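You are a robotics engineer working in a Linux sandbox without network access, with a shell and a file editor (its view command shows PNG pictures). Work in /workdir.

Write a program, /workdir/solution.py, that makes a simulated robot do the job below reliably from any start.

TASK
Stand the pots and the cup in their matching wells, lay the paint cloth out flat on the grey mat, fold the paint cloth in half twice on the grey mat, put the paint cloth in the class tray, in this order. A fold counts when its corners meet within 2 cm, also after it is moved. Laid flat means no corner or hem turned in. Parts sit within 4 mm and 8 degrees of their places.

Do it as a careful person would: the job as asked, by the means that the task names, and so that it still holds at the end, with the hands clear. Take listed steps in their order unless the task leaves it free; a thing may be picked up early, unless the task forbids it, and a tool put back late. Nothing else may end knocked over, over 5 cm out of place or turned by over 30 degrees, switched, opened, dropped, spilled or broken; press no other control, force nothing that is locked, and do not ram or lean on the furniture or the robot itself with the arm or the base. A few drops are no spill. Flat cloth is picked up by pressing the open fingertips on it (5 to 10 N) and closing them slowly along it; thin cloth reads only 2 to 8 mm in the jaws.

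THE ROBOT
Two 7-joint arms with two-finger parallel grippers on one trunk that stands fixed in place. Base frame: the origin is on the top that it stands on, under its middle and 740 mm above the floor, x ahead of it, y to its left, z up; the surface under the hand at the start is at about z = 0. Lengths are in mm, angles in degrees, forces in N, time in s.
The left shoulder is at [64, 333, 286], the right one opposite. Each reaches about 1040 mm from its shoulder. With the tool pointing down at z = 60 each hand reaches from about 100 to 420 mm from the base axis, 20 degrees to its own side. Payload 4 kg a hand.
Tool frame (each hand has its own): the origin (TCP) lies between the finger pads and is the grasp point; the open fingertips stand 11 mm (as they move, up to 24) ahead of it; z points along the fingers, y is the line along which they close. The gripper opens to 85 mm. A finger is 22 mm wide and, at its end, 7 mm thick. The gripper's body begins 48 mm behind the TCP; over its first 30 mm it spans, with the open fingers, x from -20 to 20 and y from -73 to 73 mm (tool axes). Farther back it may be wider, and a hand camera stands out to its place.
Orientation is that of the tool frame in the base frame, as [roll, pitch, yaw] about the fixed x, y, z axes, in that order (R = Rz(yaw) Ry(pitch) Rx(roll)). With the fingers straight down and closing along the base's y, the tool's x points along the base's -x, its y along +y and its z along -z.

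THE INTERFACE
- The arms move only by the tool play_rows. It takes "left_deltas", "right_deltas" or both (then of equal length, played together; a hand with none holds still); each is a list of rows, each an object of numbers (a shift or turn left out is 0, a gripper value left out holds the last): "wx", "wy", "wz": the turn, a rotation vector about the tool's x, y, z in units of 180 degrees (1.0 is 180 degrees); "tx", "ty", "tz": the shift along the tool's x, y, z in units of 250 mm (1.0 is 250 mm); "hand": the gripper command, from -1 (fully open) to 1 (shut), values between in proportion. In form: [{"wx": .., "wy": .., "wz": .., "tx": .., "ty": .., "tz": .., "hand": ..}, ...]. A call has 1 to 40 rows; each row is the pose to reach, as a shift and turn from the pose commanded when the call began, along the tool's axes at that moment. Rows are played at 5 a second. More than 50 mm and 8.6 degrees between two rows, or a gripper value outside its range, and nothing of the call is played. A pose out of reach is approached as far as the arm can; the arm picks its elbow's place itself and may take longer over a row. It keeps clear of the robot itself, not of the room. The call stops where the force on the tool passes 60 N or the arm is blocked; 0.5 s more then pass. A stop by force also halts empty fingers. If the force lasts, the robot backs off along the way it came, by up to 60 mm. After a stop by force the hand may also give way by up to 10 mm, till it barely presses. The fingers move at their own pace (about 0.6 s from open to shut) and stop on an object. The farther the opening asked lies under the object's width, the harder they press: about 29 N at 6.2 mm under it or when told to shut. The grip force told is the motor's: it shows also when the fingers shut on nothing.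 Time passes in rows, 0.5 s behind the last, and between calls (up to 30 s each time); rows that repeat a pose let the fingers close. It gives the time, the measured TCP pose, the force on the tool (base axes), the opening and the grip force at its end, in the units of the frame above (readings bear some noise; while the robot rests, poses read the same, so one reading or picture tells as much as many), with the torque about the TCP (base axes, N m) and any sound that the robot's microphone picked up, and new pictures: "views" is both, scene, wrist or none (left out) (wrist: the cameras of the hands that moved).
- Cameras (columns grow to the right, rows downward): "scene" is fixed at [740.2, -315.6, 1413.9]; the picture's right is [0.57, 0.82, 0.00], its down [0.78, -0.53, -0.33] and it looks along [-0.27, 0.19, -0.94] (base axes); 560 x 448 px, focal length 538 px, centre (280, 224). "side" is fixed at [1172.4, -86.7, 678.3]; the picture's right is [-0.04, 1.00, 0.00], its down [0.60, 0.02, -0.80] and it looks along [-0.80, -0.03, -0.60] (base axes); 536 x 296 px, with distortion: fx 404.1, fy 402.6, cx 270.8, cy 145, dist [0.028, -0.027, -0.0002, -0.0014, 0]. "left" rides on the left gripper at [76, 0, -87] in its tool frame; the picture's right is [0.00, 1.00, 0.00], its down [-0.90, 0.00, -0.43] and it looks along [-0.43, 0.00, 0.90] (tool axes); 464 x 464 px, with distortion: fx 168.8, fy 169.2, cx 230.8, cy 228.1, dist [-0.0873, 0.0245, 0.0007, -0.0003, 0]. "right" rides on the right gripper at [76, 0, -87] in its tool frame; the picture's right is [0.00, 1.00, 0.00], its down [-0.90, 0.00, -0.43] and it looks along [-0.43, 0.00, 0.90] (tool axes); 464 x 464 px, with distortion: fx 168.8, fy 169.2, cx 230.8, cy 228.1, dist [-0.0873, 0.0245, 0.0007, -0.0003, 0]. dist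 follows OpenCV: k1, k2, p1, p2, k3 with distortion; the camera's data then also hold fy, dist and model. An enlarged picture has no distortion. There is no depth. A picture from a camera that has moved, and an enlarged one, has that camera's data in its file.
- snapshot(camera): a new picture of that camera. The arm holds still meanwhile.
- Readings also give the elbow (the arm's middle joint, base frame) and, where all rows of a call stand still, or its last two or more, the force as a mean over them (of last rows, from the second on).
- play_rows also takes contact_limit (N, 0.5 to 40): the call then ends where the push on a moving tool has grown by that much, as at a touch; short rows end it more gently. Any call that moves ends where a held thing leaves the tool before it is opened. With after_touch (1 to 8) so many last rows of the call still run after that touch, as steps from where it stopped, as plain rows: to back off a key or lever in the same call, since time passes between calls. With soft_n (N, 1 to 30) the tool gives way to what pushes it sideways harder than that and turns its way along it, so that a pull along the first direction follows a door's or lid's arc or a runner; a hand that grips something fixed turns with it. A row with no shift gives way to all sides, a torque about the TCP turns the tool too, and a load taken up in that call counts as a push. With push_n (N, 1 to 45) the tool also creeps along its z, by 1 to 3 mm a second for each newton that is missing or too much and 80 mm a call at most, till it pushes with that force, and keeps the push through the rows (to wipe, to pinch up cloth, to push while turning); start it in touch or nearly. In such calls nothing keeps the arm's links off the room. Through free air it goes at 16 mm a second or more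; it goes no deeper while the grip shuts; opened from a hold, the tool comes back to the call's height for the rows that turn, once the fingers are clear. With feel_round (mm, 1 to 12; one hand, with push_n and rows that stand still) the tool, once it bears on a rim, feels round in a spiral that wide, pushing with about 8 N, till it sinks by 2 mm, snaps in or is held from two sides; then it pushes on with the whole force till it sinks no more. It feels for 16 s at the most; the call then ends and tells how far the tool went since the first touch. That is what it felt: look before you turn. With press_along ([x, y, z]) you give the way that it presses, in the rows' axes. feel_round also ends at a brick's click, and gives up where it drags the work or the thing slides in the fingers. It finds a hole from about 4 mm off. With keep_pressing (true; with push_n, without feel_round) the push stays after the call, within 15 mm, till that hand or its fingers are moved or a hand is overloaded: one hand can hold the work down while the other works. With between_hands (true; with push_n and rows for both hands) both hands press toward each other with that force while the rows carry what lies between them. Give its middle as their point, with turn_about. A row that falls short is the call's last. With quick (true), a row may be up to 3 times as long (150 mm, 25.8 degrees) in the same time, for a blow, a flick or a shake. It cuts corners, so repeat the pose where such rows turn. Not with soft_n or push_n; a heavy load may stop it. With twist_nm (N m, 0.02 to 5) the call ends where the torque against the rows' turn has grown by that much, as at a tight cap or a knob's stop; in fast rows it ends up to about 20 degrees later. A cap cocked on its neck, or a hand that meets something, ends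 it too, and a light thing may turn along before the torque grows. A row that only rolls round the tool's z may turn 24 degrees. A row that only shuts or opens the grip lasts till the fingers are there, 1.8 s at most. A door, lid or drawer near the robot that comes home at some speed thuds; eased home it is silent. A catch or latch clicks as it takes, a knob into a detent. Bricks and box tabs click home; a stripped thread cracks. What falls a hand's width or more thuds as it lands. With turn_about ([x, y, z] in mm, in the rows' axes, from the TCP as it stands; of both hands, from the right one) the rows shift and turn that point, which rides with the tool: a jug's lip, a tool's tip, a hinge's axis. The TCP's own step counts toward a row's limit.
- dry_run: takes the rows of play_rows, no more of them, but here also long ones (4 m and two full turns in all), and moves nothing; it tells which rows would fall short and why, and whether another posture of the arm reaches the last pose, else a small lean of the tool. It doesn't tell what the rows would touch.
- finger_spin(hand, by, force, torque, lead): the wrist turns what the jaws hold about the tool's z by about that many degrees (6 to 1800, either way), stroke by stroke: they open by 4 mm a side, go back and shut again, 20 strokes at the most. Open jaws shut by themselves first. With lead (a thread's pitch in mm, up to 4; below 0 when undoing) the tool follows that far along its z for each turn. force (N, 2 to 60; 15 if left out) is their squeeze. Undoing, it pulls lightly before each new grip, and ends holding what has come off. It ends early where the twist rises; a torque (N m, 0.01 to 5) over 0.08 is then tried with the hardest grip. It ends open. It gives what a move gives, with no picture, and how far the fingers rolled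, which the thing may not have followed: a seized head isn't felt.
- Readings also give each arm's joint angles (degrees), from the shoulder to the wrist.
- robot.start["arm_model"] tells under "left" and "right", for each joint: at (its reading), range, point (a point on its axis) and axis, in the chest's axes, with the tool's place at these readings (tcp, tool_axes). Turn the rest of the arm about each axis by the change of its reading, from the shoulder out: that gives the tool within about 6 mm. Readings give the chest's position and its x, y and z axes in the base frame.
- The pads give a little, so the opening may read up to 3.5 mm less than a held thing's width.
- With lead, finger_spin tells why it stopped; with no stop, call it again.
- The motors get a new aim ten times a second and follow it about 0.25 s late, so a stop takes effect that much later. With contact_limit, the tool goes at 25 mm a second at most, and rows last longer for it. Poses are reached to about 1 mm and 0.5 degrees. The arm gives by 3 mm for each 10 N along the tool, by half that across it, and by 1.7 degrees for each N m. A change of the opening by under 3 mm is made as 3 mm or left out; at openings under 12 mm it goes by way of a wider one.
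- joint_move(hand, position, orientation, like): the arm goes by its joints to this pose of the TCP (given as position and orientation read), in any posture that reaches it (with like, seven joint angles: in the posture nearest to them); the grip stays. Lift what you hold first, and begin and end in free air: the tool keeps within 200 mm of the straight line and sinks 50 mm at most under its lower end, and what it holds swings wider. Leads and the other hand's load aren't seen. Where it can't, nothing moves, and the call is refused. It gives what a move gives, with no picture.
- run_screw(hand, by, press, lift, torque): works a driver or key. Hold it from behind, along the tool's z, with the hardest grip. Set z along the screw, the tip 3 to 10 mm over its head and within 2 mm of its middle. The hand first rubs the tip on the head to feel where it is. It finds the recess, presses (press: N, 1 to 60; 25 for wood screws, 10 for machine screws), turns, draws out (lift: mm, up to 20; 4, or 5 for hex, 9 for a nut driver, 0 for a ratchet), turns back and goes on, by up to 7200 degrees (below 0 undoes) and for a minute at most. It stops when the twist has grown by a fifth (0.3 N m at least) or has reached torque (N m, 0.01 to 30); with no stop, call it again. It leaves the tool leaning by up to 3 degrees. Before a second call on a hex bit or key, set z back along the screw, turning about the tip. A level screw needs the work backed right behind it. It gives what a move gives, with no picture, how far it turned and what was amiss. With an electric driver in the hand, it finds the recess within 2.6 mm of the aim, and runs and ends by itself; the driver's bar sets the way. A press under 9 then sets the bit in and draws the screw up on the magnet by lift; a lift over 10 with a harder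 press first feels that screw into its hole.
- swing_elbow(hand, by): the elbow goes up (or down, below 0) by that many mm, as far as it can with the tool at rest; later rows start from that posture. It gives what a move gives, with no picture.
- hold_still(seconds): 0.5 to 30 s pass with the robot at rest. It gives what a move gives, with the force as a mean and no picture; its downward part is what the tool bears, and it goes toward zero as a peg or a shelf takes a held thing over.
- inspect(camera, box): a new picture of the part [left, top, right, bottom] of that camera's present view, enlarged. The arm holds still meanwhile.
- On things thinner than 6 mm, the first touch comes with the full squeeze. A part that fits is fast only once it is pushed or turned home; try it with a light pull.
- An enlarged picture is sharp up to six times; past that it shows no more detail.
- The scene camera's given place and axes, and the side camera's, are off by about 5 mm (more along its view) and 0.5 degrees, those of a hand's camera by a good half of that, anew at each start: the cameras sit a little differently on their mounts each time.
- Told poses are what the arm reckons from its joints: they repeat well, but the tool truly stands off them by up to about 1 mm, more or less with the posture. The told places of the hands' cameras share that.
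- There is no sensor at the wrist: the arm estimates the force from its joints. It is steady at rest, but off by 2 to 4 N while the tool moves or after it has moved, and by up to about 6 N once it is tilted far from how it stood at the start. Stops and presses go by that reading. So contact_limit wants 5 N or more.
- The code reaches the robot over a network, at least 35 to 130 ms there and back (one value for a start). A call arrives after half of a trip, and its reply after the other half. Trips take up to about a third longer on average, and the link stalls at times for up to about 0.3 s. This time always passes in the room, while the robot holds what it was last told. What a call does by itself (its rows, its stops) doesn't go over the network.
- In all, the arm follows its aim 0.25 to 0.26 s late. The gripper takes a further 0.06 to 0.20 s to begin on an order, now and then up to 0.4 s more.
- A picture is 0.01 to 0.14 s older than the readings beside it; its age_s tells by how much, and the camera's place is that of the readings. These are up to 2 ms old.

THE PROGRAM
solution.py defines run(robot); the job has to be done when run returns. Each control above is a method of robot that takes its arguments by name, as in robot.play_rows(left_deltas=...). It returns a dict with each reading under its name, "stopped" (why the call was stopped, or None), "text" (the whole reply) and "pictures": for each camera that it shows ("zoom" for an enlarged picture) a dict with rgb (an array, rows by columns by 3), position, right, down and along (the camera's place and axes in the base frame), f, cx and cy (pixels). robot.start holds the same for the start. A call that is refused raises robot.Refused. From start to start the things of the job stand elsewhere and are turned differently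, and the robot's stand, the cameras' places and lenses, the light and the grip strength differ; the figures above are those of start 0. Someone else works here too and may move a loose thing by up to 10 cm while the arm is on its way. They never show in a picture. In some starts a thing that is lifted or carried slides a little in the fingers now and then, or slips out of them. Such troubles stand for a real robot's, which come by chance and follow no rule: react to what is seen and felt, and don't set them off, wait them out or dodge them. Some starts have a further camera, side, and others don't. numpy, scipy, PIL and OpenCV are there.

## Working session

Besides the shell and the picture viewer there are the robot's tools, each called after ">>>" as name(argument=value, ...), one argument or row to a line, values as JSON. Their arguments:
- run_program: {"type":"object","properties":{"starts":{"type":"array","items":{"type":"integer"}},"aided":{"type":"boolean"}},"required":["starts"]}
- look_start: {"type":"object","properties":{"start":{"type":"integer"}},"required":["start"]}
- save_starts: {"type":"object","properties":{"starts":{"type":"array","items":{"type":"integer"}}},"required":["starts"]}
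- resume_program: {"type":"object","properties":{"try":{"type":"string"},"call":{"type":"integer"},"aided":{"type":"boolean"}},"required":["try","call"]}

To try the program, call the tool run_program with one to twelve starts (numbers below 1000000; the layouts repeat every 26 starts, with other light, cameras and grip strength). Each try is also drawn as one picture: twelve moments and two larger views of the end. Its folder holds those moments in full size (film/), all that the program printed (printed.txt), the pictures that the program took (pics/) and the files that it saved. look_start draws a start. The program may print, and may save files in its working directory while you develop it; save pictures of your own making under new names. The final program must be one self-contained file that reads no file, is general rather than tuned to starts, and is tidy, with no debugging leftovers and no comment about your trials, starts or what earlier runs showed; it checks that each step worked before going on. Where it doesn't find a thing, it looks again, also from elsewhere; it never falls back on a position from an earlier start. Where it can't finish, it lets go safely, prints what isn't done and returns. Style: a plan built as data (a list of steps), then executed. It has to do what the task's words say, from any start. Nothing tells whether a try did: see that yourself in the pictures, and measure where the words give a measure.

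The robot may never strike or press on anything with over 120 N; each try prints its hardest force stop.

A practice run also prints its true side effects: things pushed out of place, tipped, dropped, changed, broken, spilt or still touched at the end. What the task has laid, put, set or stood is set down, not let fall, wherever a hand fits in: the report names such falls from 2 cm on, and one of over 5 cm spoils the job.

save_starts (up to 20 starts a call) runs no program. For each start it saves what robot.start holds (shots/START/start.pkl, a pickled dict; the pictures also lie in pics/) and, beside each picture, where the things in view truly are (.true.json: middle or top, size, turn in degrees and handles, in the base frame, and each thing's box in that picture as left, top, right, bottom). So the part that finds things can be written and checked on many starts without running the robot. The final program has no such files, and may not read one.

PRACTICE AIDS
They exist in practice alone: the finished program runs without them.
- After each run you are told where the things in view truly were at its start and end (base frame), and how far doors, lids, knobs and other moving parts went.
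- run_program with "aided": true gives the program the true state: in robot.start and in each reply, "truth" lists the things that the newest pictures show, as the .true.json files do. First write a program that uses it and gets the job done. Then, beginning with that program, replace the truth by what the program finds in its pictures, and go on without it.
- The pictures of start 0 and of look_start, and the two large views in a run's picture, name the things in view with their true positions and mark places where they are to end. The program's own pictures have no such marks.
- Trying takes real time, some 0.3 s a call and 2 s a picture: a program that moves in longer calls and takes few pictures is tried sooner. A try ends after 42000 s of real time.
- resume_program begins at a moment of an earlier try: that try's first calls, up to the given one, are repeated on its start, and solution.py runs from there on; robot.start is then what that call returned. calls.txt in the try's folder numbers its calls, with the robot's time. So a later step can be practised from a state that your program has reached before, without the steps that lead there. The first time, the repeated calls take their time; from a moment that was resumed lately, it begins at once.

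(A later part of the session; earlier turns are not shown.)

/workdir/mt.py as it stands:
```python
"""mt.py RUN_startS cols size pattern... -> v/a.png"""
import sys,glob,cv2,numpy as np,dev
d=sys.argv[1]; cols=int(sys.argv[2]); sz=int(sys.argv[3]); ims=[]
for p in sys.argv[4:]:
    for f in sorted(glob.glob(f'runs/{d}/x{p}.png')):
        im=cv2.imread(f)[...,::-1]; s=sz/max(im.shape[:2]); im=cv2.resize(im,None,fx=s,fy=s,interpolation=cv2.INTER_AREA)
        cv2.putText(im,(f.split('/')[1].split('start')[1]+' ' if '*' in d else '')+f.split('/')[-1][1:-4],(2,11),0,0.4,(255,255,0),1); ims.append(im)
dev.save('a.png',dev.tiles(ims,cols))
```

View /workdir/v/a.png

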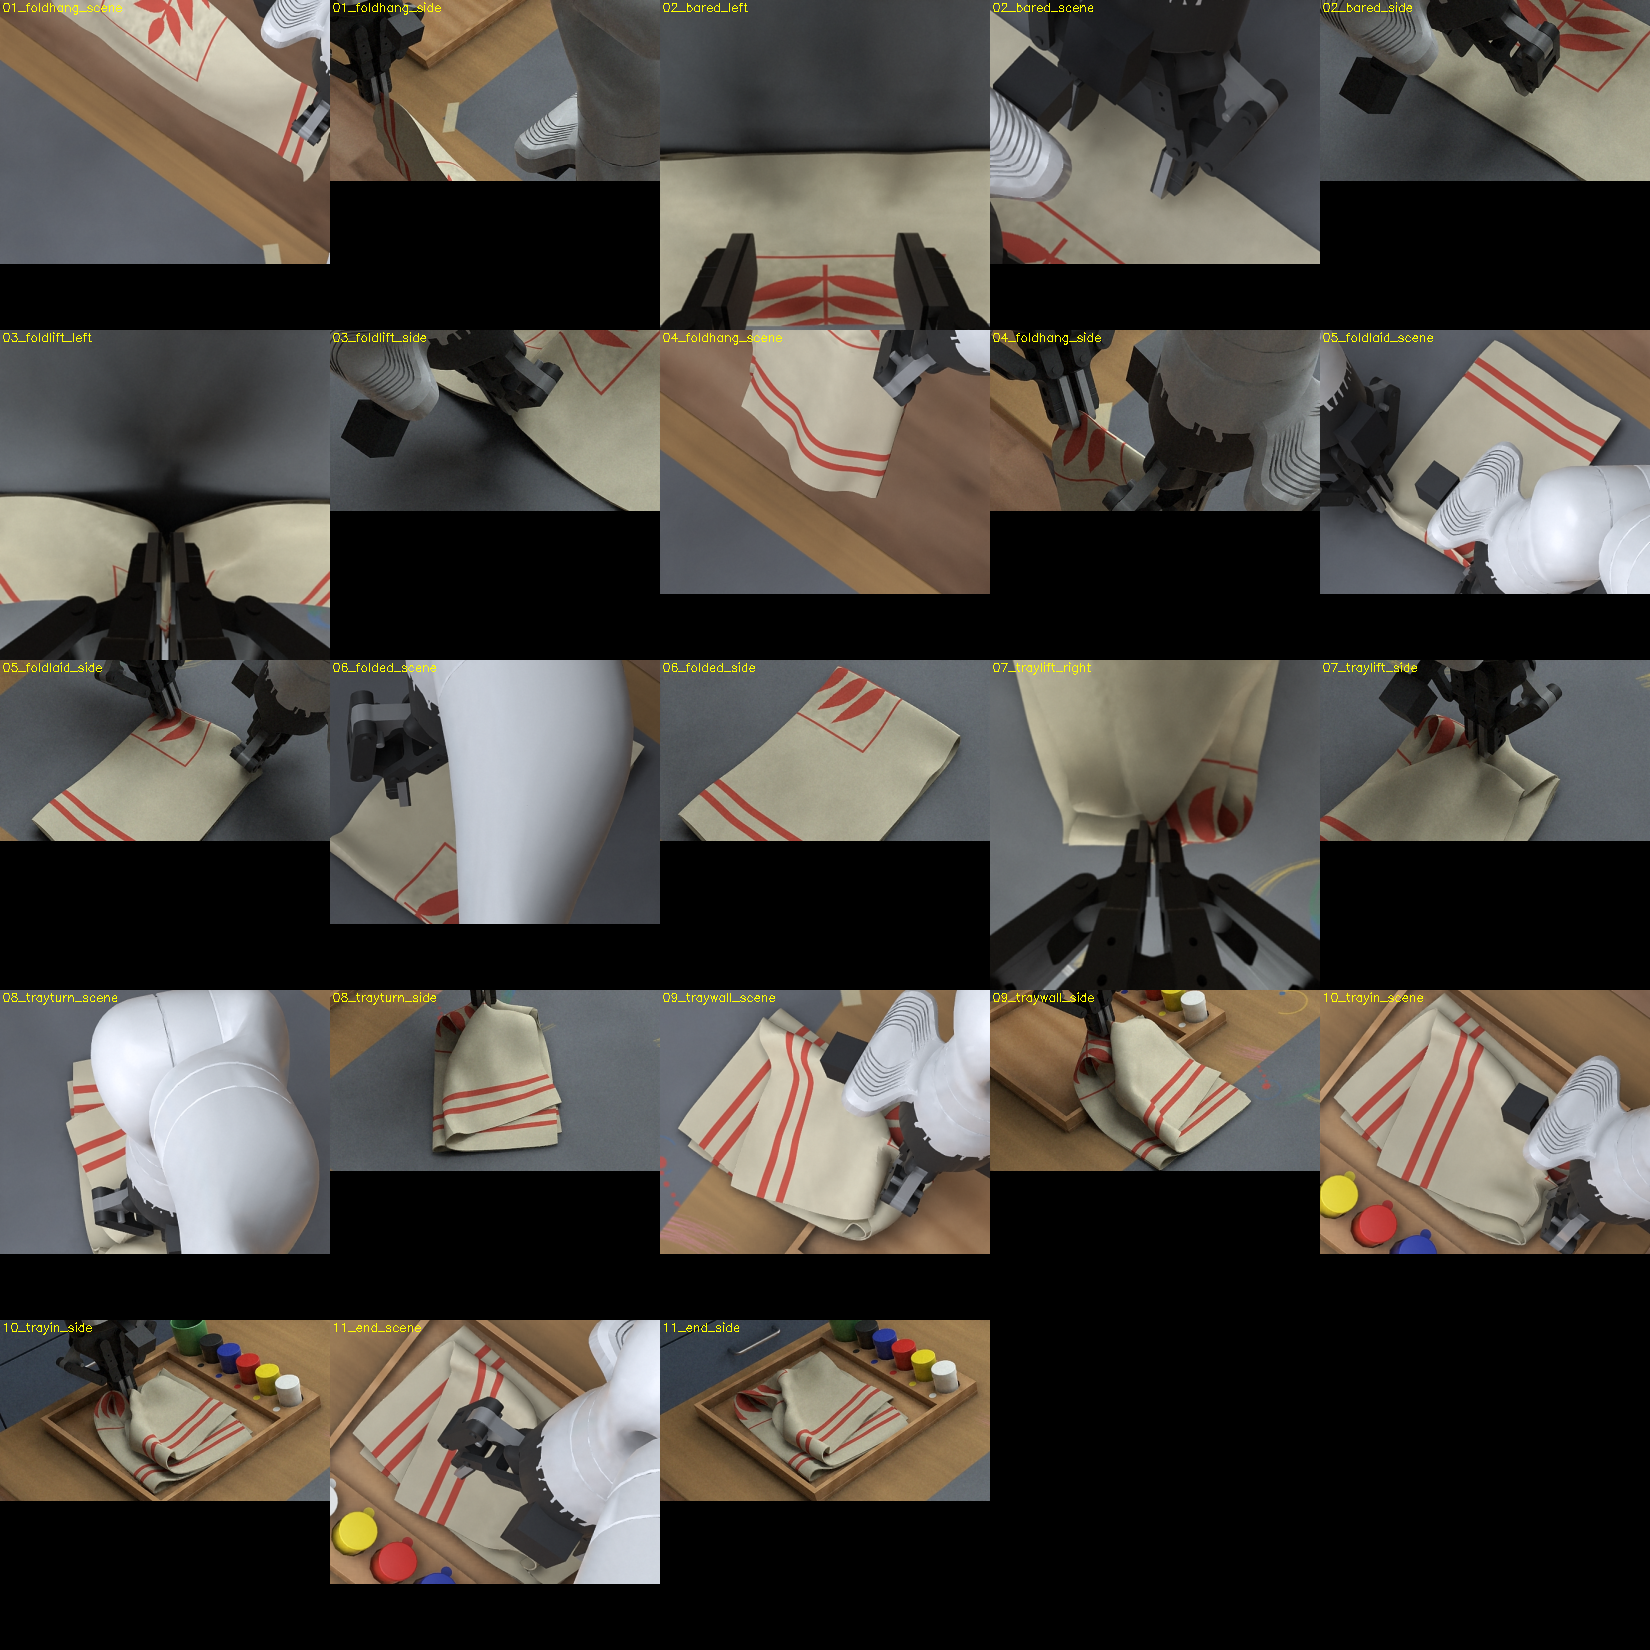

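```bash
cd /workdir; grep -n "" runs/036_start6/calls.txt | sed -n '120,190p' | cut -c1-70 | awk 'NR%1==0' | tr '\n' ';' | cut -c1-3500
```

```text
8 s each when fingers stall
120:120 270.9 s inspect;121:121 275.2 s play_rows;122:122 275.9 s play_rows;123:123 279.1 s joint_move;124:124 283.6 s play_rows;125:125 283.7 s inspect;126:126 284.6 s dry_run;127:127 288.5 s play_rows;128:128 290.6 s play_rows;129:129 299.1 s play_rows;130:130 300.4 s play_rows;131:131 300.5 s snapshot;132:132 305.0 s play_rows;133:133 305.1 s snapshot;134:134 305.1 s inspect;135:135 305.2 s snapshot;136:136 305.2 s inspect;137:137 310.8 s play_rows;138:138 310.8 s snapshot;139:139 312.9 s play_rows;140:140 316.9 s play_rows;141:141 317.0 s inspect;142:142 317.8 s dry_run;143:143 322.4 s play_rows;144:144 325.5 s play_rows;145:145 325.5 s inspect;146:146 325.6 s inspect;147:147 325.6 s snapshot;148:148 325.7 s inspect;149:149 327.9 s play_rows;150:150 336.4 s play_rows;151:151 337.4 s play_rows;152:152 337.4 s inspect;153:153 337.4 s snapshot;154:154 337.5 s inspect;155:155 345.2 s play_rows;156:156 345.2 s inspect;157:157 345.3 s inspect;158:158 351.2 s play_rows;159:159 351.2 s inspect;160:160 351.3 s inspect;161:161 355.3 s play_rows;162:162 359.9 s play_rows;163:163 359.9 s inspect;164:164 360.5 s inspect;165:165 360.6 s inspect;166:166 360.6 s dry_run;167:167 363.4 s play_rows;168:168 365.5 s play_rows;169:169 374.0 s play_rows;170:170 375.5 s play_rows;171:171 375.5 s inspect;172:172 375.6 s snapshot;173:173 375.6 s inspect;174:174 378.0 s play_rows;175:175 378.0 s inspect;176:176 378.1 s inspect;177:177 381.9 s play_rows;178:178 381.9 s inspect;179:179 381.9 s inspect;180:180 384.7 s play_rows;181:181 384.7 s inspect;182:182 384.8 s inspect;183:183 386.8 s play_rows;184:184 390.3 s play_rows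;185:185 390.4 s inspect;186:186 390.9 s inspect;187:187 391.0 s inspect;
```

```bash
cd /workdir && grep -n "^     \." runs/036_start6/log.txt | awk '{print $1,$3,$4}' | tr '\n' ';'; for r in runs/034_start*; do echo $r; grep -a "PINCH\|FOLDED\|PEEK tray" $r/log.txt | awk '/FOLDED/{f=1} f' | cut -c1-130 | head -7; done 2>/dev/null | head -70
```

```text
1: t=283.6 R15;9: t=288.5 R43;10: t=290.6 R69;13: t=299.1 R238;15: t=300.4 R264;17: t=305.0 R354;19: t=310.8 R485;21: t=312.9 R514;22: t=316.9 R540;34: t=322.4 R573;35: t=325.5 R614;37: t=327.9 R652;40: t=336.4 R864;42: t=337.4 R891;44: t=345.2 R1070;46: t=351.2 R1252;48: t=355.3 R1341;49: t=359.9 R1364;59: t=363.4 R1384;60: t=365.5 R1417;62: t=374.0 R1567;64: t=375.5 R1590;66: t=378.0 R1632;68: t=381.9 R1694;70: t=384.7 R1740;72: t=386.8 R1781;73: t=390.3 R1798;runs/034_start1
FOLDED excess [9.7 4.6 9.3 1.7] 0.525 0.998 TRUE (5, 2, 278)
PINCH 82.0 {'right': (3.9, 9)}
PINCH 82.0 {'left': (3.9, 12)}
FOLDED excess [ 1.1  3.6  7.  16.4] 0.273 0.996 TRUE (15, 21, 28)
FOLDED excess [-75.8 -54.5 -68.5 -41.6] 0.275 0.992 TRUE (15, 21, 28)
PINCH 50.0 {'left': (12.0, 8)}
PINCH 50.0 {'left': (9.1, 13)}
runs/034_start14
runs/034_start15
FOLDED excess [8.4 4.  4.6 1.4] 0.518 0.999 TRUE (3, 3, 277)
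PINCH 82.0 {'right': (8.4, 12)}
PINCH 82.0 {'left': (6.0, 12)}
FOLDED excess [-0.6 -3.5  8.8 11.7] 0.261 0.998 TRUE (4, 27, 32)
FOLDED excess [-75.3 -62.8 -67.6 -46.4] 0.264 0.997 TRUE (4, 27, 32)
PINCH 50.0 {'left': (8.8, 10)}
runs/034_start16
FOLDED excess [8.7 2.9 4.3 2. ] 0.518 0.999 TRUE (1, 1, 275)
PINCH 82.0 {'right': (7.2, 11)}
PINCH 82.0 {'left': (7.9, 8)}
FOLDED excess [ -0.4 -12.7  13.   33.3] 0.267 0.971 TRUE (54, 1, 54)
FOLDED excess [-78.4 -70.5 -60.9 -25.1] 0.269 0.967 TRUE (54, 1, 54)
PINCH 50.0 {'left': (8.6, 8)}
PINCH 50.0 {'left': (10.8, 16)}
runs/034_start17
FOLDED excess [2.9 2.6 9.3 1.3] 0.516 1.0 TRUE (5, 4, 278)
PINCH 82.0 {'right': (6.4, 8)}
PINCH 82.0 {'left': (6.0, 11)}
FOLDED excess [-5.2 -1.5  8.4  8.8] 0.256 0.995 TRUE (2, 23, 23)
PINCH 50.0 {'left': (3.6, 8), 'right': (12.8, 6)}
PEEK trayhang None ('[[659,-235,50],[677,-313,6],[679,-317,1],[629,-248,27]]', 0.12)
FOLDED excess [-11.9  10.4  52.5 130.3] 0.326 0.825 TRUE (134, 119, 134)
runs/034_start20
FOLDED excess [11.   5.8  6.7  1.2] 0.524 0.997 TRUE (6, 1, 279)
PINCH 82.0 {'right': (6.1, 8)}
PINCH 82.0 {'left': (8.0, 12)}
FOLDED excess [-0.8  2.7  8.1 18.6] 0.273 0.996 TRUE (20, 18, 35)
FOLDED excess [-76.2 -56.1 -68.1 -39.6] 0.275 0.994 TRUE (20, 18, 35)
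PINCH 50.0 {'left': (5.5, 11)}
PINCH 50.0 {'left': (5.5, 10)}
runs/034_start22
FOLDED excess [10.8  2.1  4.9  4.1] 0.522 1.0 TRUE (3, 2, 276)
PINCH 82.0 {'right': (4.9, 10)}
PINCH 82.0 {'left': (7.2, 9)}
FOLDED excess [-0.8 -5.3 10.1 36.4] 0.275 0.971 TRUE (52, 3, 52)
FOLDED excess [-77.7 -64.2 -63.5 -20.7] 0.278 0.968 TRUE (52, 3, 52)
PINCH 50.0 {'left': (12.8, 12)}
PINCH 50.0 {'right': (8.7, 14)}
runs/034_start4
FOLDED excess [7.5 2.  5.  4. ] 0.52 1.001 TRUE (2, 2, 276)
PINCH 82.0 {'right': (7.2, 9)}
PINCH 82.0 {'left': (4.7, 10)}
FOLDED excess [-1.9 -4.8  7.8  5.3] 0.254 1.002 TRUE (19, 5, 24)
PINCH 50.0 {'left': (8.6, 8), 'right': (7.6, 9)}
PEEK trayhang None ('[[640,-214,50],[638,-222,52],[666,-229,62],[640,-228,49]]', 0.08)
FOLDED excess [13.8 28.4  4.5 28.1] 0.275 0.881 TRUE (6, 6, 14)
runs/034_start5
FOLDED excess [7.2 2.3 7.1 4.7] 0.523 1.001 TRUE (5, 3, 279)
PINCH 82.0 {'right': (7.6, 11)}
PINCH 82.0 {'left': (5.6, 10)}
FOLDED excess [  5.9  37.   32.2 100.7] 0.332 0.818 TRUE (165, 130, 165)
FOLDED excess [-69.5 -13.6 -49.   30.5] 0.334 0.827 TRUE (165, 130, 165)
PINCH 50.0 {'left': (3.6, 6)}
PINCH 50.0 {'right': (4.0, 8)}
runs/034_start6
FOLDED excess [5.7 1.4 9.  5.6] 0.521 0.997 TRUE (7, 1, 277)
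PINCH 82.0 {'right': (8.4, 9)}
PINCH 82.0 {'left': (4.5, 10)}
FOLDED excess [-1.4 -7.8 11.4 29.9] 0.269 0.978 TRUE (45, 1, 45)
FOLDED excess [-76.9 -66.6 -63.1 -27.2] 0.273 0.974 TRUE (45, 1, 45)
```

```bash
cd /workdir; cat st.py | head -30; python3 st.py 034 | cut -c1-330; for r in runs/034_start*; do awk -v r=$r '/^     \./{R=$3;t=$2} /^DONE find the grey|^FLAT/{if(n<2)printf "%s %s %s | ", $1, t, R; n++} END{print r}' $r/log.txt; done
```

```text
"""one-line-per-event summary: st.py RUN [starts]"""
import sys,re,glob
run=sys.argv[1]
for d in sorted(glob.glob(f'runs/{run}_start*'),key=lambda d:int(d.split('start')[1])):
    s=d.split('start')[1]
    if sys.argv[2:] and s not in sys.argv[2:]: continue
    out=[]
    for l in open(d+'/log.txt'):
        l=l.strip().replace('np.float64','')
        if l.startswith('DONE find the grey'): out.append('pots@%d'%float(l.split()[-1]))
        elif l.startswith('SIGHT'): out.append('#'+l.split()[1]) if '-n' in sys.argv[0] else None; k=l.split()[1]
        elif l.startswith('PINCH'): out.append('p'+'/'.join(h[0].upper()+g for h,g in re.findall(r"'(\w+)': \(([\d.]+)",l)))
        elif l.startswith('SPAN'): out.append('S'+re.search(r' (\d+) ',l)[1])
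        elif l.startswith('MISHAP'): out.append('!'+('noway' if 'no way' in l else 'lost' if 'left the' in l else l[7:27]))
        elif l.startswith('FLAT'): out.append(f'\n   FLAT#{k}@%d'%float(l.split()[1]))
        elif l.startswith('FOLDED'):
            e=[round(float(x)) for x in re.search(r'\[(.*?)\]',l)[1].split()]
            if min(e)>-40: out.append(f'F#{k}{e}'.replace(' ','')+(l.split('TRUE')[1].replace(' ','') if 'TRUE' in l else ''))
        elif l.startswith('SETBACK'): out.append('SETBACK\n  ')
        elif l.startswith('DONE put'): out.append('TRAY-OK')
        elif l.startswith(('TROUBLE','END')) or 'Error' in l: out.append(l[:60])
    print(s+':',' '.join(out))
1: pots@150 pL3.9 pR3.1 S439 pL2.9 S371 pL4.7/R3.1 S378 
   FLAT#7@329 pR3.1/L3.1 F#8[10,5,9,2](5,2,278) pR3.9 pL3.9 F#9[1,4,7,16](15,21,28) SETBACK
   pL12.0 !noway !noway !noway pL9.1 !noway !noway !noway pL7.3 !noway TROUBLE time END 688.1 6321
4: pots@146 pL4.0 pR7.6 !lost pR2.9 S309 pL3.2 S377 
   FLAT#6@309 pR3.6/L2.9 F#7[8,2,5,4](2,2,276) pR7.2 pL4.7 F#8[-2,-5,8,5](19,5,24) pL8.6/R7.6 F#9[14,28,4,28](6,6,14) SETBACK
   F#10[33,-21,10,39](6,6,14) pR5.0 pL2.5 S233 pR2.9 S311 pL2.9 S385 !noway pR2.9 S438 pL3.6 S376 TROUBLE time END 671.2 6202
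5: pots@138 pL4.0 pR2.4 S439 pL4.4 pR3.6 S439 pL3.6/R3.2 S373 
   FLAT#9@360 pR2.4/L2.4 F#10[7,2,7,5](5,3,279) pR7.6 pL5.6 F#11[6,37,32,101](165,130,165) SETBACK
   pL3.6 pR4.0 S376 !noway !noway !noway pL4.8 pR2.8 S388 pL2.4 S331 pL2.4 S221 pR2.4 S422 TROUBLE time END 694.6 6147
6: pots@142 pL2.7 pR2.4 S425 pL2.7/R2.4 S376 
   FLAT#6@279 pR2.4/L2.4 F#7[6,1,9,6](7,1,277) pR8.4 pL4.5 F#8[-1,-8,11,30](45,1,45) SETBACK
   pL3.6 pR3.3 S425 pL2.7 S370 
   FLAT#14@483 pR3.9/L2.4 F#15[7,-12,16,-4](11,9,285) SETBACK
   pL2.7 !noway !noway !noway pL4.8 pR4.5 S333 TROUBLE time END 726.4 6249
7: pots@148 pL2.7 pR3.9 S415 pL3.3/R3.6 S374 
   FLAT#6@291 pR2.4/L2.4 F#7[8,2,5,3](1,5,278) pL3.6 pR6.0 F#8[3,5,3,4](4,11,13) pL12.0/R10.8 F#9[11,57,7,77](187,201,206) SETBACK
   F#10[20,7,4,65](187,201,206) pR2.4 pL3.6 S415 pL9.6/R3.9 S376 
   FLAT#17@533 pR3.6/L2.7 F#18[8,4,11,1](5,5,280) pL5.1 pR4.5 F#19[1,4,16,-3](17,3,44) pL9.6/R4.5 F#20[21,59,3,50](21,2,32) SETBACK
   F#21[27,55,7,57](21,2,32) pR6.0 !noway TROUBLE time END 724.3 6228
8: pots@137 pL5.1 pR6.7 S430 pL4.5 S369 !noway pR5.1 S436 pR6.1 S376 
   FLAT#8@371 pR3.5/L3.5 F#9[8,2,8,4](4,3,279) pR3.5 pL6.7 F#10[-1,-3,16,20](31,2,31) SETBACK
   pL7.7 !noway !noway !noway pL12.0 !noway !noway !noway pL13.6 TROUBLE time END 697.7 6334
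14: pots@134 pL3.1 pR5.2 S437 pL6.6 pR4.5 S438 pL4.5 S377 !noway pR3.8 S437 pL2.4 S439 pR3.5 S380 pL3.1/R3.5 S372 !noway pR2.8 !lost pR4.5 S416 pR4.9 S373 !noway TROUBLE the cloth wouldn't lie flat END 647.3 5847
15: pots@136 pL4.4 pR6.8 S422 pR2.4 S216 pL3.2 !lost pL4.0 S397 pL4.4 S322 pR4.4 S312 pR6.4 S251 pR6.8 S439 pL4.8 S378 
   FLAT#12@532 pR4.0/L3.6 F#13[8,4,5,1](3,3,277) pR8.4 pL6.0 F#14[-1,-4,9,12](4,27,32) SETBACK
   pL8.8 TROUBLE time END 673.0 6294
16: pots@152 pL2.9 pR4.0 S440 pL4.7 pR3.2 S439 pL2.9 S372 !noway pR5.0 S378 pR2.9 S438 pL2.9 S374 
   FLAT#12@485 pR2.9/L3.2 F#13[9,3,4,2](1,1,275) pR7.2 pL7.9 F#14[0,-13,13,33](54,1,54) SETBACK
   pL8.6 !noway !noway !noway pL10.8 TROUBLE time END 704.9 6306
17: pots@137 pL2.8 pR2.8 S439 pL4.0/R2.4 S222 pL2.4 S427 pR3.6 S374 
   FLAT#8@359 pR3.6/L2.4 F#9[3,3,9,1](5,4,278) pR6.4 pL6.0 F#10[-5,-2,8,9](2,23,23) pL3.6/R12.8 F#12[-12,10,52,130](134,119,134) SETBACK
   F#13[-6,14,55,134](134,119,134) pR11.2 pL4.0 S377 pR20.0 !lost !noway !noway pL5.2 pR12.0 S333 pL7.2 S402 TROUBLE time END 701.1 6188
20: pots@145 pL4.4 pR2.9 S437 pL4.8 S388 pL5.1/R3.6 S383 
   FLAT#7@323 pR2.5/L4.4 F#8[11,6,7,1](6,1,279) pR6.1 pL8.0 F#9[-1,3,8,19](20,18,35) SETBACK
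   pL5.5 !noway !noway !noway pL5.5 !noway !noway !noway pL4.0 pR6.1 S359 pL5.1 S328 TROUBLE time END 709.5 6340
22: pots@153 pR2.0 pL2.3 S403 pL5.5/R4.9 S382 pL2.0 S251 pL2.3 S438 pR4.3 S381 
   FLAT#9@407 pL2.3/R3.2 F#10[11,2,5,4](3,2,276) pR4.9 pL7.2 F#11[-1,-5,10,36](52,3,52) SETBACK
   pL12.8 !noway !noway !noway pR8.7 !noway !noway TROUBLE time END 680.4 6212
DONE t=150.2 R456 | FLAT t=329.6 R2129 | runs/034_start1
DONE t=134.8 R386 | runs/034_start14
DONE t=136.1 R408 | FLAT t=532.5 R5018 | runs/034_start15
DONE t=152.0 R483 | FLAT t=485.6 R3968 | runs/034_start16
DONE t=137.1 R409 | FLAT t=359.2 R2532 | runs/034_start17
DONE t=145.6 R432 | FLAT t=323.3 R2008 | runs/034_start20
DONE t=153.0 R450 | FLAT t=407.7 R3040 | runs/034_start22
DONE t=146.7 R464 | FLAT t=309.3 R2149 | runs/034_start4
DONE t=138.6 R406 | FLAT t=360.4 R2486 | runs/034_start5
DONE t=142.1 R426 | FLAT t=279.1 R1598 | runs/034_start6
DONE t=148.8 R438 | FLAT t=291.6 R1677 | runs/034_start7
DONE t=137.1 R400 | FLAT t=371.1 R2913 | runs/034_start8
```

```bash
cd /workdir && python3 mt.py 036_start6 2 800 '05*side' '06*side' '07*' 
```

```text
(no output)
```

View /workdir/v/a.png

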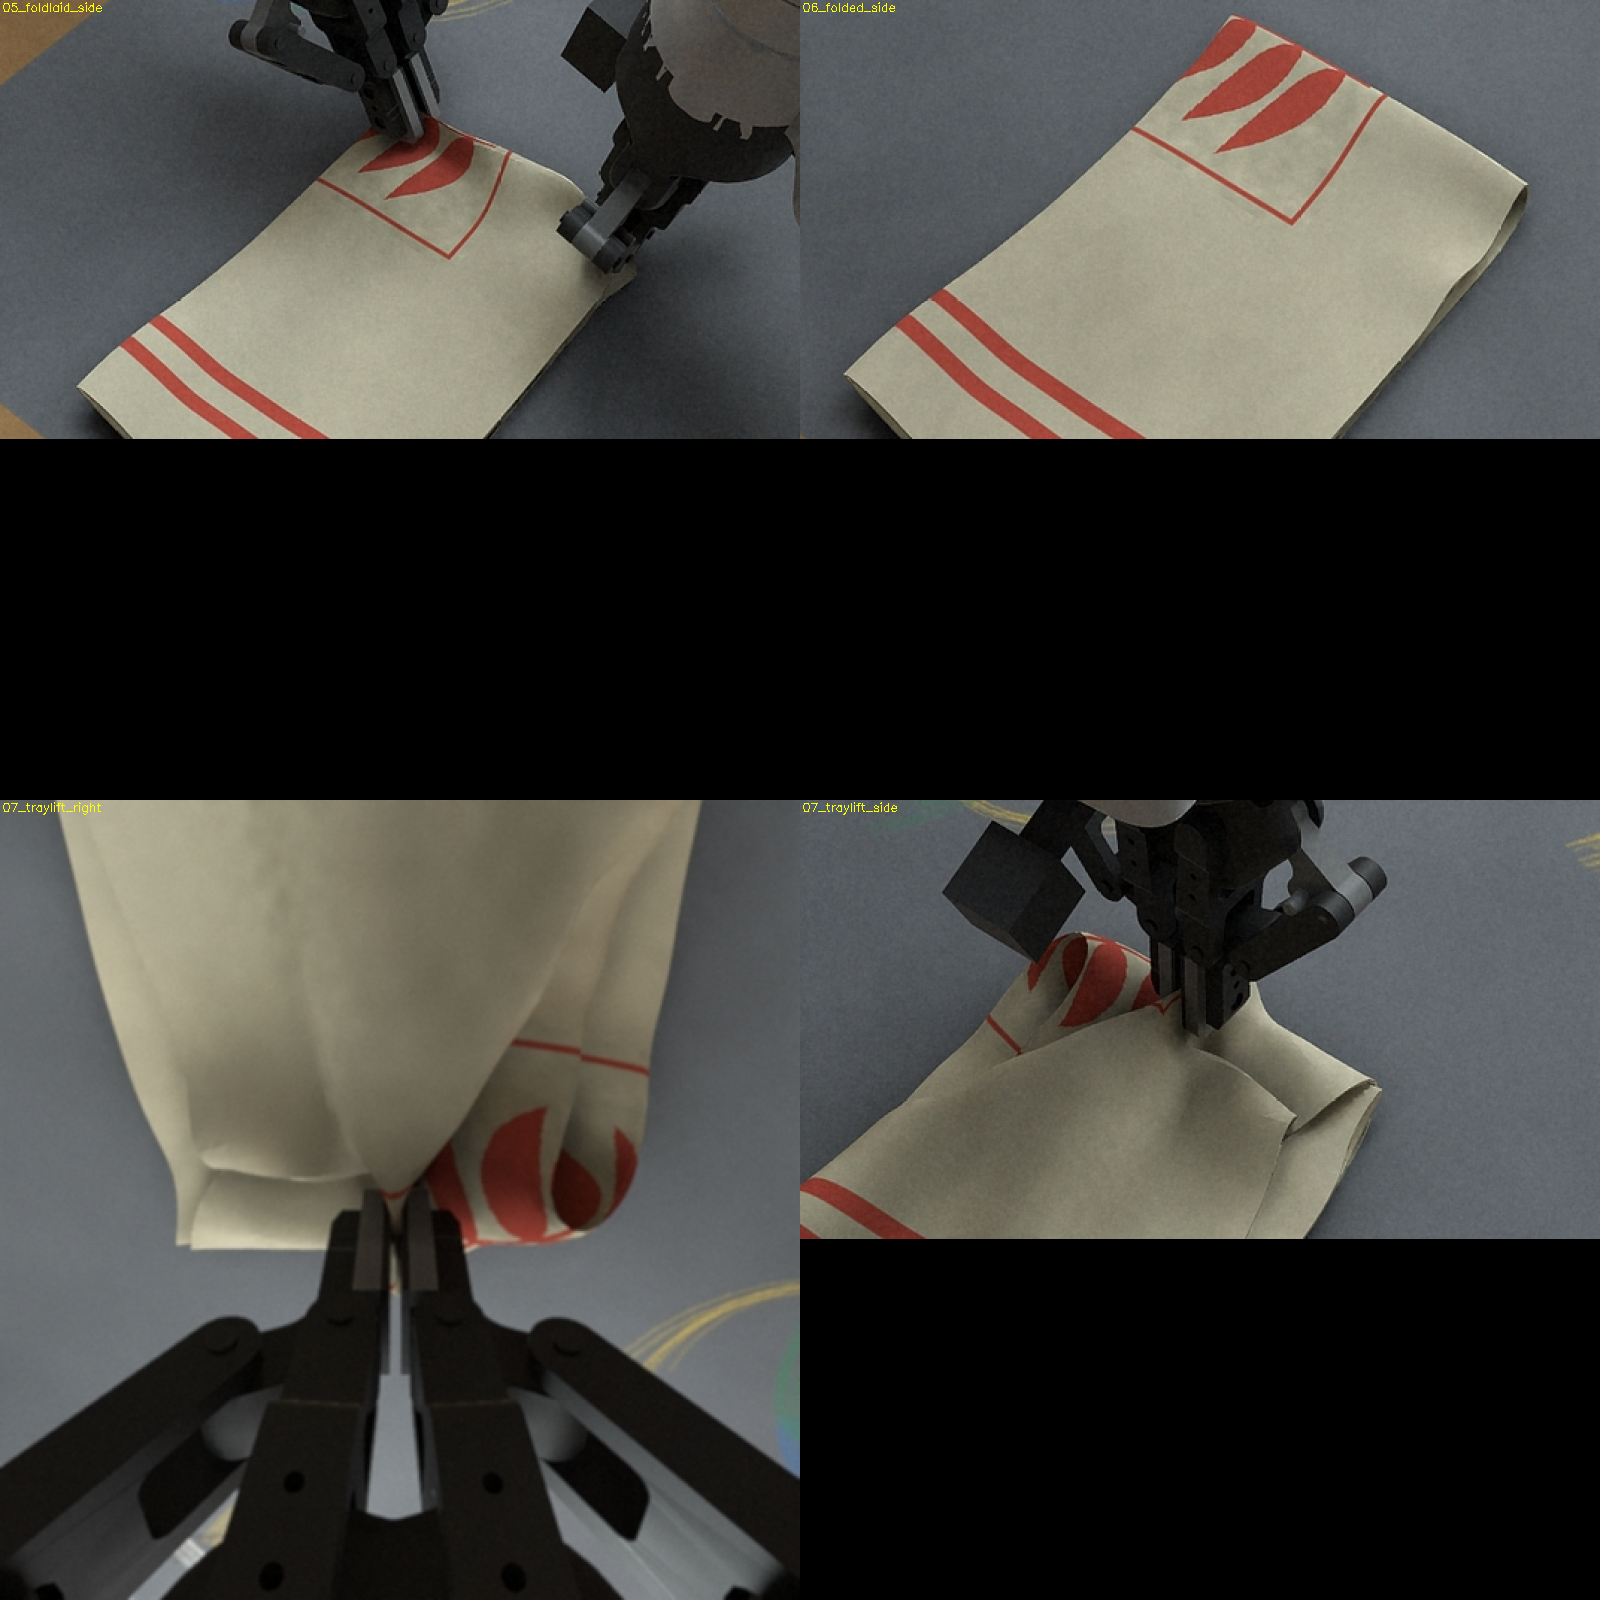

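```bash
cd /workdir && for s in 8 14 16; do echo "== $s"; grep -v "^       !\|dry:\|  plan\|press " runs/034_start$s/log.txt | grep -B9 -A1 -m1 "no way" | sed 's/ q\[[^]]*\]//g' | cut -c1-200; done; echo; grep -h -A7 "PEEK edge" runs/034_start{1,6,7,20,17,22}/log.txt | grep "PEEK edge\|SIGHT" | cut -c1-150 | head -40
```

```text
== 8
     . t=245.8 R1465 l:[402.9,314.9,363.3] F[1,-4,1] g2.4 r:[401.3,-53.7,366.6] F[0,1,-1] g2.9 
SPAN long or diagonal 369 {'left': 0.68, 'right': 0.52}
PEEK hang None ('[[383,322,353],[418,-61,319],[392,-78,240],[370,298,136]]', 0.18)
     . t=247.8 R1489 l:[368.8,310.7,272.6] F[0,-1,1] g2.4 r:[366.3,-51.7,271.0] F[1,-1,2] g2.9 
     . t=252.4 R1551 l:[709.3,311.0,35.0] F[1,-1,1] g2.4 r:[705.9,-49.5,35.7] F[0,-2,0] g2.9 
PEEK edge None ('[[688,323,22],[729,-59,-3],[646,-81,2],[523,298,2]]', 0.54)
     . t=254.8 R1585 r:[719.9,-50.2,95.5] F[0,-1,-2] g60.0 
     . t=259.2 R1630 r:[545.6,79.0,347.7] F[2,-2,0] g84.8 right
SIGHT 4 right 259.2 ('[[685,324,20],[758,300,-312],[731,226,-376],[754,273,-103]]', 0.08) []
MISHAP the hands found no way to take the cloth
     . t=264.2 R1677 r:[459.9,-469.9,329.7] F[0,-2,1] g84.8 
== 14
     . t=311.0 R1880 l:[403.6,366.0,363.6] F[0,-2,-2] g2.4 r:[399.3,-11.4,364.2] F[0,1,-1] g2.4 
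SPAN long or diagonal 377 {'left': 0.7, 'right': 0.54}
PEEK hang None ('[[426,398,193],[397,159,200],[407,-25,325],[393,372,306]]', 0.15)
     . t=313.1 R1905 l:[321.1,364.0,272.1] F[1,1,-1] g2.4 r:[315.9,-6.8,272.5] F[1,-1,-2] g2.4 
     . t=317.8 R1959 l:[657.7,361.4,36.1] F[0,0,-1] g2.4 r:[659.6,-7.8,37.3] F[0,-1,-1] g2.4 
PEEK edge None ('[[578,405,1],[554,155,2],[665,-21,-3],[627,370,15]]', 0.31)
     . t=320.0 R1987 r:[672.7,-7.4,96.9] F[2,-1,-2] g60.5 
     . t=325.2 R2039 r:[498.6,124.6,346.2] F[0,-2,0] g85.0 right
SIGHT 7 right 325.2 ('[[554,335,1],[683,366,-294],[675,284,-321],[639,366,26]]', 0.1) []
MISHAP the hands found no way to take the cloth
     . t=330.1 R2092 r:[458.5,-469.7,329.3] F[2,-2,-1] g85.0 
== 16
     . t=330.7 R2133 l:[401.9,310.9,364.0] F[-1,-3,-1] g2.9 r:[400.1,-60.7,364.6] F[0,2,0] g2.9 
SPAN long or diagonal 372 {'left': 1.0, 'right': 0.85}
PEEK hang None ('[[407,306,194],[394,86,194],[409,-74,306],[386,320,307]]', 0.17)
     . t=332.5 R2160 l:[368.9,309.7,272.2] F[0,-3,-1] g2.9 r:[367.1,-55.0,271.7] F[1,0,0] g2.9 
     . t=337.1 R2225 l:[709.3,308.4,37.1] F[0,-2,-1] g2.9 r:[708.1,-57.0,37.0] F[0,0,1] g2.9 
PEEK edge None ('[[643,345,1],[608,83,4],[717,-68,-23],[688,310,2]]', 0.3)
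     . t=339.2 R2253 r:[721.3,-57.4,97.3] F[0,-1,-1] g60.1 
     . t=342.0 R2283 r:[545.1,77.5,346.5] F[0,0,0] g85.0 right
SIGHT 7 right 342.0 ('[[614,280,1],[745,305,-297],[765,255,-328],[688,305,5]]', 0.11) []
MISHAP the hands found no way to take the cloth
     . t=346.8 R2326 r:[458.8,-470.0,331.5] F[1,1,1] g85.0 

PEEK edge None ('[[455,223,3],[610,-90,13],[493,14,1],[621,359,20]]', 0.44)
SIGHT 3 left 221.2 ('[[462,216,3],[606,-84,3],[485,8,1],[625,292,1]]', 0.47) [(0, 3, 1, 1.0, 1.0), (2, 6, -1, 0.99, 1.0), (3, 31, -1, 0.61, 1.0)]
PEEK edge None ('[[678,329,6],[698,-58,3],[528,-69,1],[528,322,15]]', 0.74)
SIGHT 4 right 255.2 ('[[678,329,6],[690,-63,11],[529,-69,1],[528,322,15]]', 0.74) [(2, 2, -1, 0.99, 1.0), (3, 9, 1, 1.0, 0.9), (1, 35, 1, 0.87, 1.0)]
PEEK edge None ('[[518,327,2],[525,-68,10],[677,-68,3],[690,316,25]]', 0.74)
SIGHT 6 left 309.9 ('[[534,326,2],[525,-68,9],[677,-69,3],[732,275,-85]]', 0.75) [(1, 9, -1, 1.0, 1.0), (0, 3, 1, 0.99, 1.0), (3, 46, -1, 0.83, 1.0)]
PEEK edge None ('[[430,238,1],[614,-94,17],[539,44,8],[625,346,21]]', 0.53)
SIGHT 3 left 207.6 ('[[431,227,1],[615,-94,16],[531,30,8],[682,329,1]]', 0.64) [(0, 2, 1, 1.0, 1.0), (3, 6, -1, 0.98, 1.0)]
SIGHT 4 right 214.7 ('[[431,227,1],[600,-125,1],[529,29,1],[682,329,1]]', 0.69) [(0, 4, 1, 0.98, 1.0), (3, 6, -1, 0.97, 1.0), (1, 4, -1, 0.88, 1.0), (
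PEEK edge None ('[[681,322,3],[712,-64,-4],[510,-55,7],[525,334,1]]', 0.78)
SIGHT 5 right 250.1 ('[[681,323,3],[752,-46,-58],[515,-55,7],[525,334,1]]', 0.78) [(3, 8, 1, 0.98, 1.0), (2, 3, -1, 0.98, 1.0), (1, 51, 1, 0.74, 1.0),
PEEK edge None ('[[602,-96,25],[494,251,1],[580,339,1],[481,17,1]]', 0.41)
SIGHT 12 left 425.7 ('[[602,-96,22],[503,242,1],[647,340,3],[473,4,1]]', 0.51) [(1, 6, 1, 0.99, 1.0), (3, 3, -1, 0.99, 1.0)]
PEEK edge None ('[[698,-69,2],[704,321,1],[505,318,1],[526,-75,1]]', 0.76)
SIGHT 13 right 464.0 ('[[719,-42,-105],[705,321,1],[505,319,1],[538,-72,1]]', 0.75) [(3, 2, -1, 0.99, 1.0), (2, 5, 1, 0.99, 1.0), (0, 20, 1, 0.93, 1.0
PEEK edge None ('[[496,242,1],[628,-56,55],[475,71,4],[621,316,1]]', 0.46)
SIGHT 22 left 708.8 ('[[484,228,1],[628,-57,54],[473,64,4],[646,286,1]]', 0.51) [(0, 21, 1, 0.89, 1.0), (2, 2, -1, 0.58, 1.0)]
PEEK edge None ('[[418,183,1],[614,-139,15],[535,3,1],[614,286,13]]', 0.56)
SIGHT 3 left 222.9 ('[[426,176,1],[613,-139,15],[526,-13,1],[675,275,2]]', 0.64) [(0, 6, 1, 0.99, 1.0), (3, 2, -1, 0.81, 1.0)]
SIGHT 4 right 230.5 ('[[426,176,1],[601,-173,1],[526,-13,1],[675,275,2]]', 0.68) [(0, 0, 1, 0.98, 1.0), (1, 5, -1, 0.91, 1.0), (3, 6, -1, 0.83, 1.0), 
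PEEK edge None ('[[695,269,7],[695,-118,2],[493,-115,1],[506,277,1]]', 0.82)
SIGHT 5 right 270.4 ('[[694,269,7],[745,-104,-51],[498,-114,1],[506,277,1]]', 0.83) [(3, 7, 1, 1.0, 1.0), (2, 2, -1, 0.97, 1.0)]
PEEK edge None ('[[516,212,1],[609,-132,1],[506,-62,3],[600,299,3]]', 0.38)
SIGHT 14 left 470.8 ('[[518,205,1],[611,-136,1],[504,-75,3],[584,271,1]]', 0.42) [(2, 8, -1, 1.0, 1.0), (3, 3, 1, 0.79, 1.0), (3, 91, -1, 0.79, 0.9)]
SIGHT 15 right 478.3 ('[[518,205,1],[608,-138,1],[503,-77,3],[584,270,1]]', 0.52) [(2, 3, -1, 0.98, 1.0), (3, 5, 1, 0.86, 1.0), (3, 96, -1, 0.84, 0.3)
PEEK edge None ('[[505,282,1],[489,-115,1],[693,-119,3],[694,271,4]]', 0.82)
SIGHT 16 left 513.7 ('[[512,281,1],[489,-115,1],[693,-119,3],[740,251,-73]]', 0.83) [(1, 8, -1, 0.99, 1.0), (0, 6, 1, 0.98, 1.0), (3, 37, -1, 0.84, 1.
PEEK edge None ('[[464,232,1],[608,-98,1],[532,15,3],[625,359,27]]', 0.43)
SIGHT 3 left 228.5 ('[[471,227,1],[609,-100,1],[522,0,4],[671,283,1]]', 0.52) [(0, 6, 1, 0.99, 1.0)]
PEEK edge None ('[[603,333,23],[591,-56,8],[424,-74,3],[405,320,12]]', 0.78)
SIGHT 4 left 262.1 ('[[610,335,2],[591,-56,8],[424,-74,3],[404,320,11]]', 0.81) [(2, 5, -1, 0.99, 1.0), (3, 7, 1, 0.99, 1.0), (0, 21, -1, 0.83, 1.0), 
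SIGHT 5 right 269.4 ('[[609,335,2],[596,-60,3],[424,-74,3],[404,320,11]]', 0.83) [(3, 4, 1, 1.0, 1.0), (2, 2, -1, 0.99, 1.0), (0, 29, -1, 0.88, 1.0), 
PEEK edge None ('[[490,323,1],[501,-73,1],[695,-68,14],[694,325,2]]', 0.82)
SIGHT 6 right 303.0 ('[[489,323,1],[507,-71,1],[748,-50,-61],[693,325,2]]', 0.84) [(1, 3, -1, 1.0, 1.0), (0, 3, 1, 0.98, 1.0), (2, 44, 1, 0.73, 1.0)]
PEEK edge None ('[[553,-83,1],[648,213,1],[638,314,8],[617,-65,17]]', 0.34)
SIGHT 21 left 678.2 ('[[553,-84,2],[650,210,5],[643,313,1],[617,-65,17]]', 0.36) [(0, 3, -1, 0.56, 1.0)]
PEEK edge None ('[[438,232,1],[613,-82,1],[494,25,1],[616,364,18]]', 0.47)
SIGHT 3 left 218.2 ('[[439,228,1],[612,-83,1],[491,22,1],[628,307,1]]', 0.51) [(0, 3, 1, 0.99, 1.0), (3, 34, -1, 0.88, 1.0), (2, 1, -1, 0.81, 1.0)]
PEEK edge None ('[[631,-78,4],[492,201,1],[604,349,19],[396,36,3]]', 0.52)
SIGHT 6 right 307.2 ('[[643,-97,4],[486,206,1],[602,350,21],[404,37,3]]', 0.63) [(3, 4, -1, 0.91, 1.0), (0, 8, 1, 0.82, 1.0)]
```

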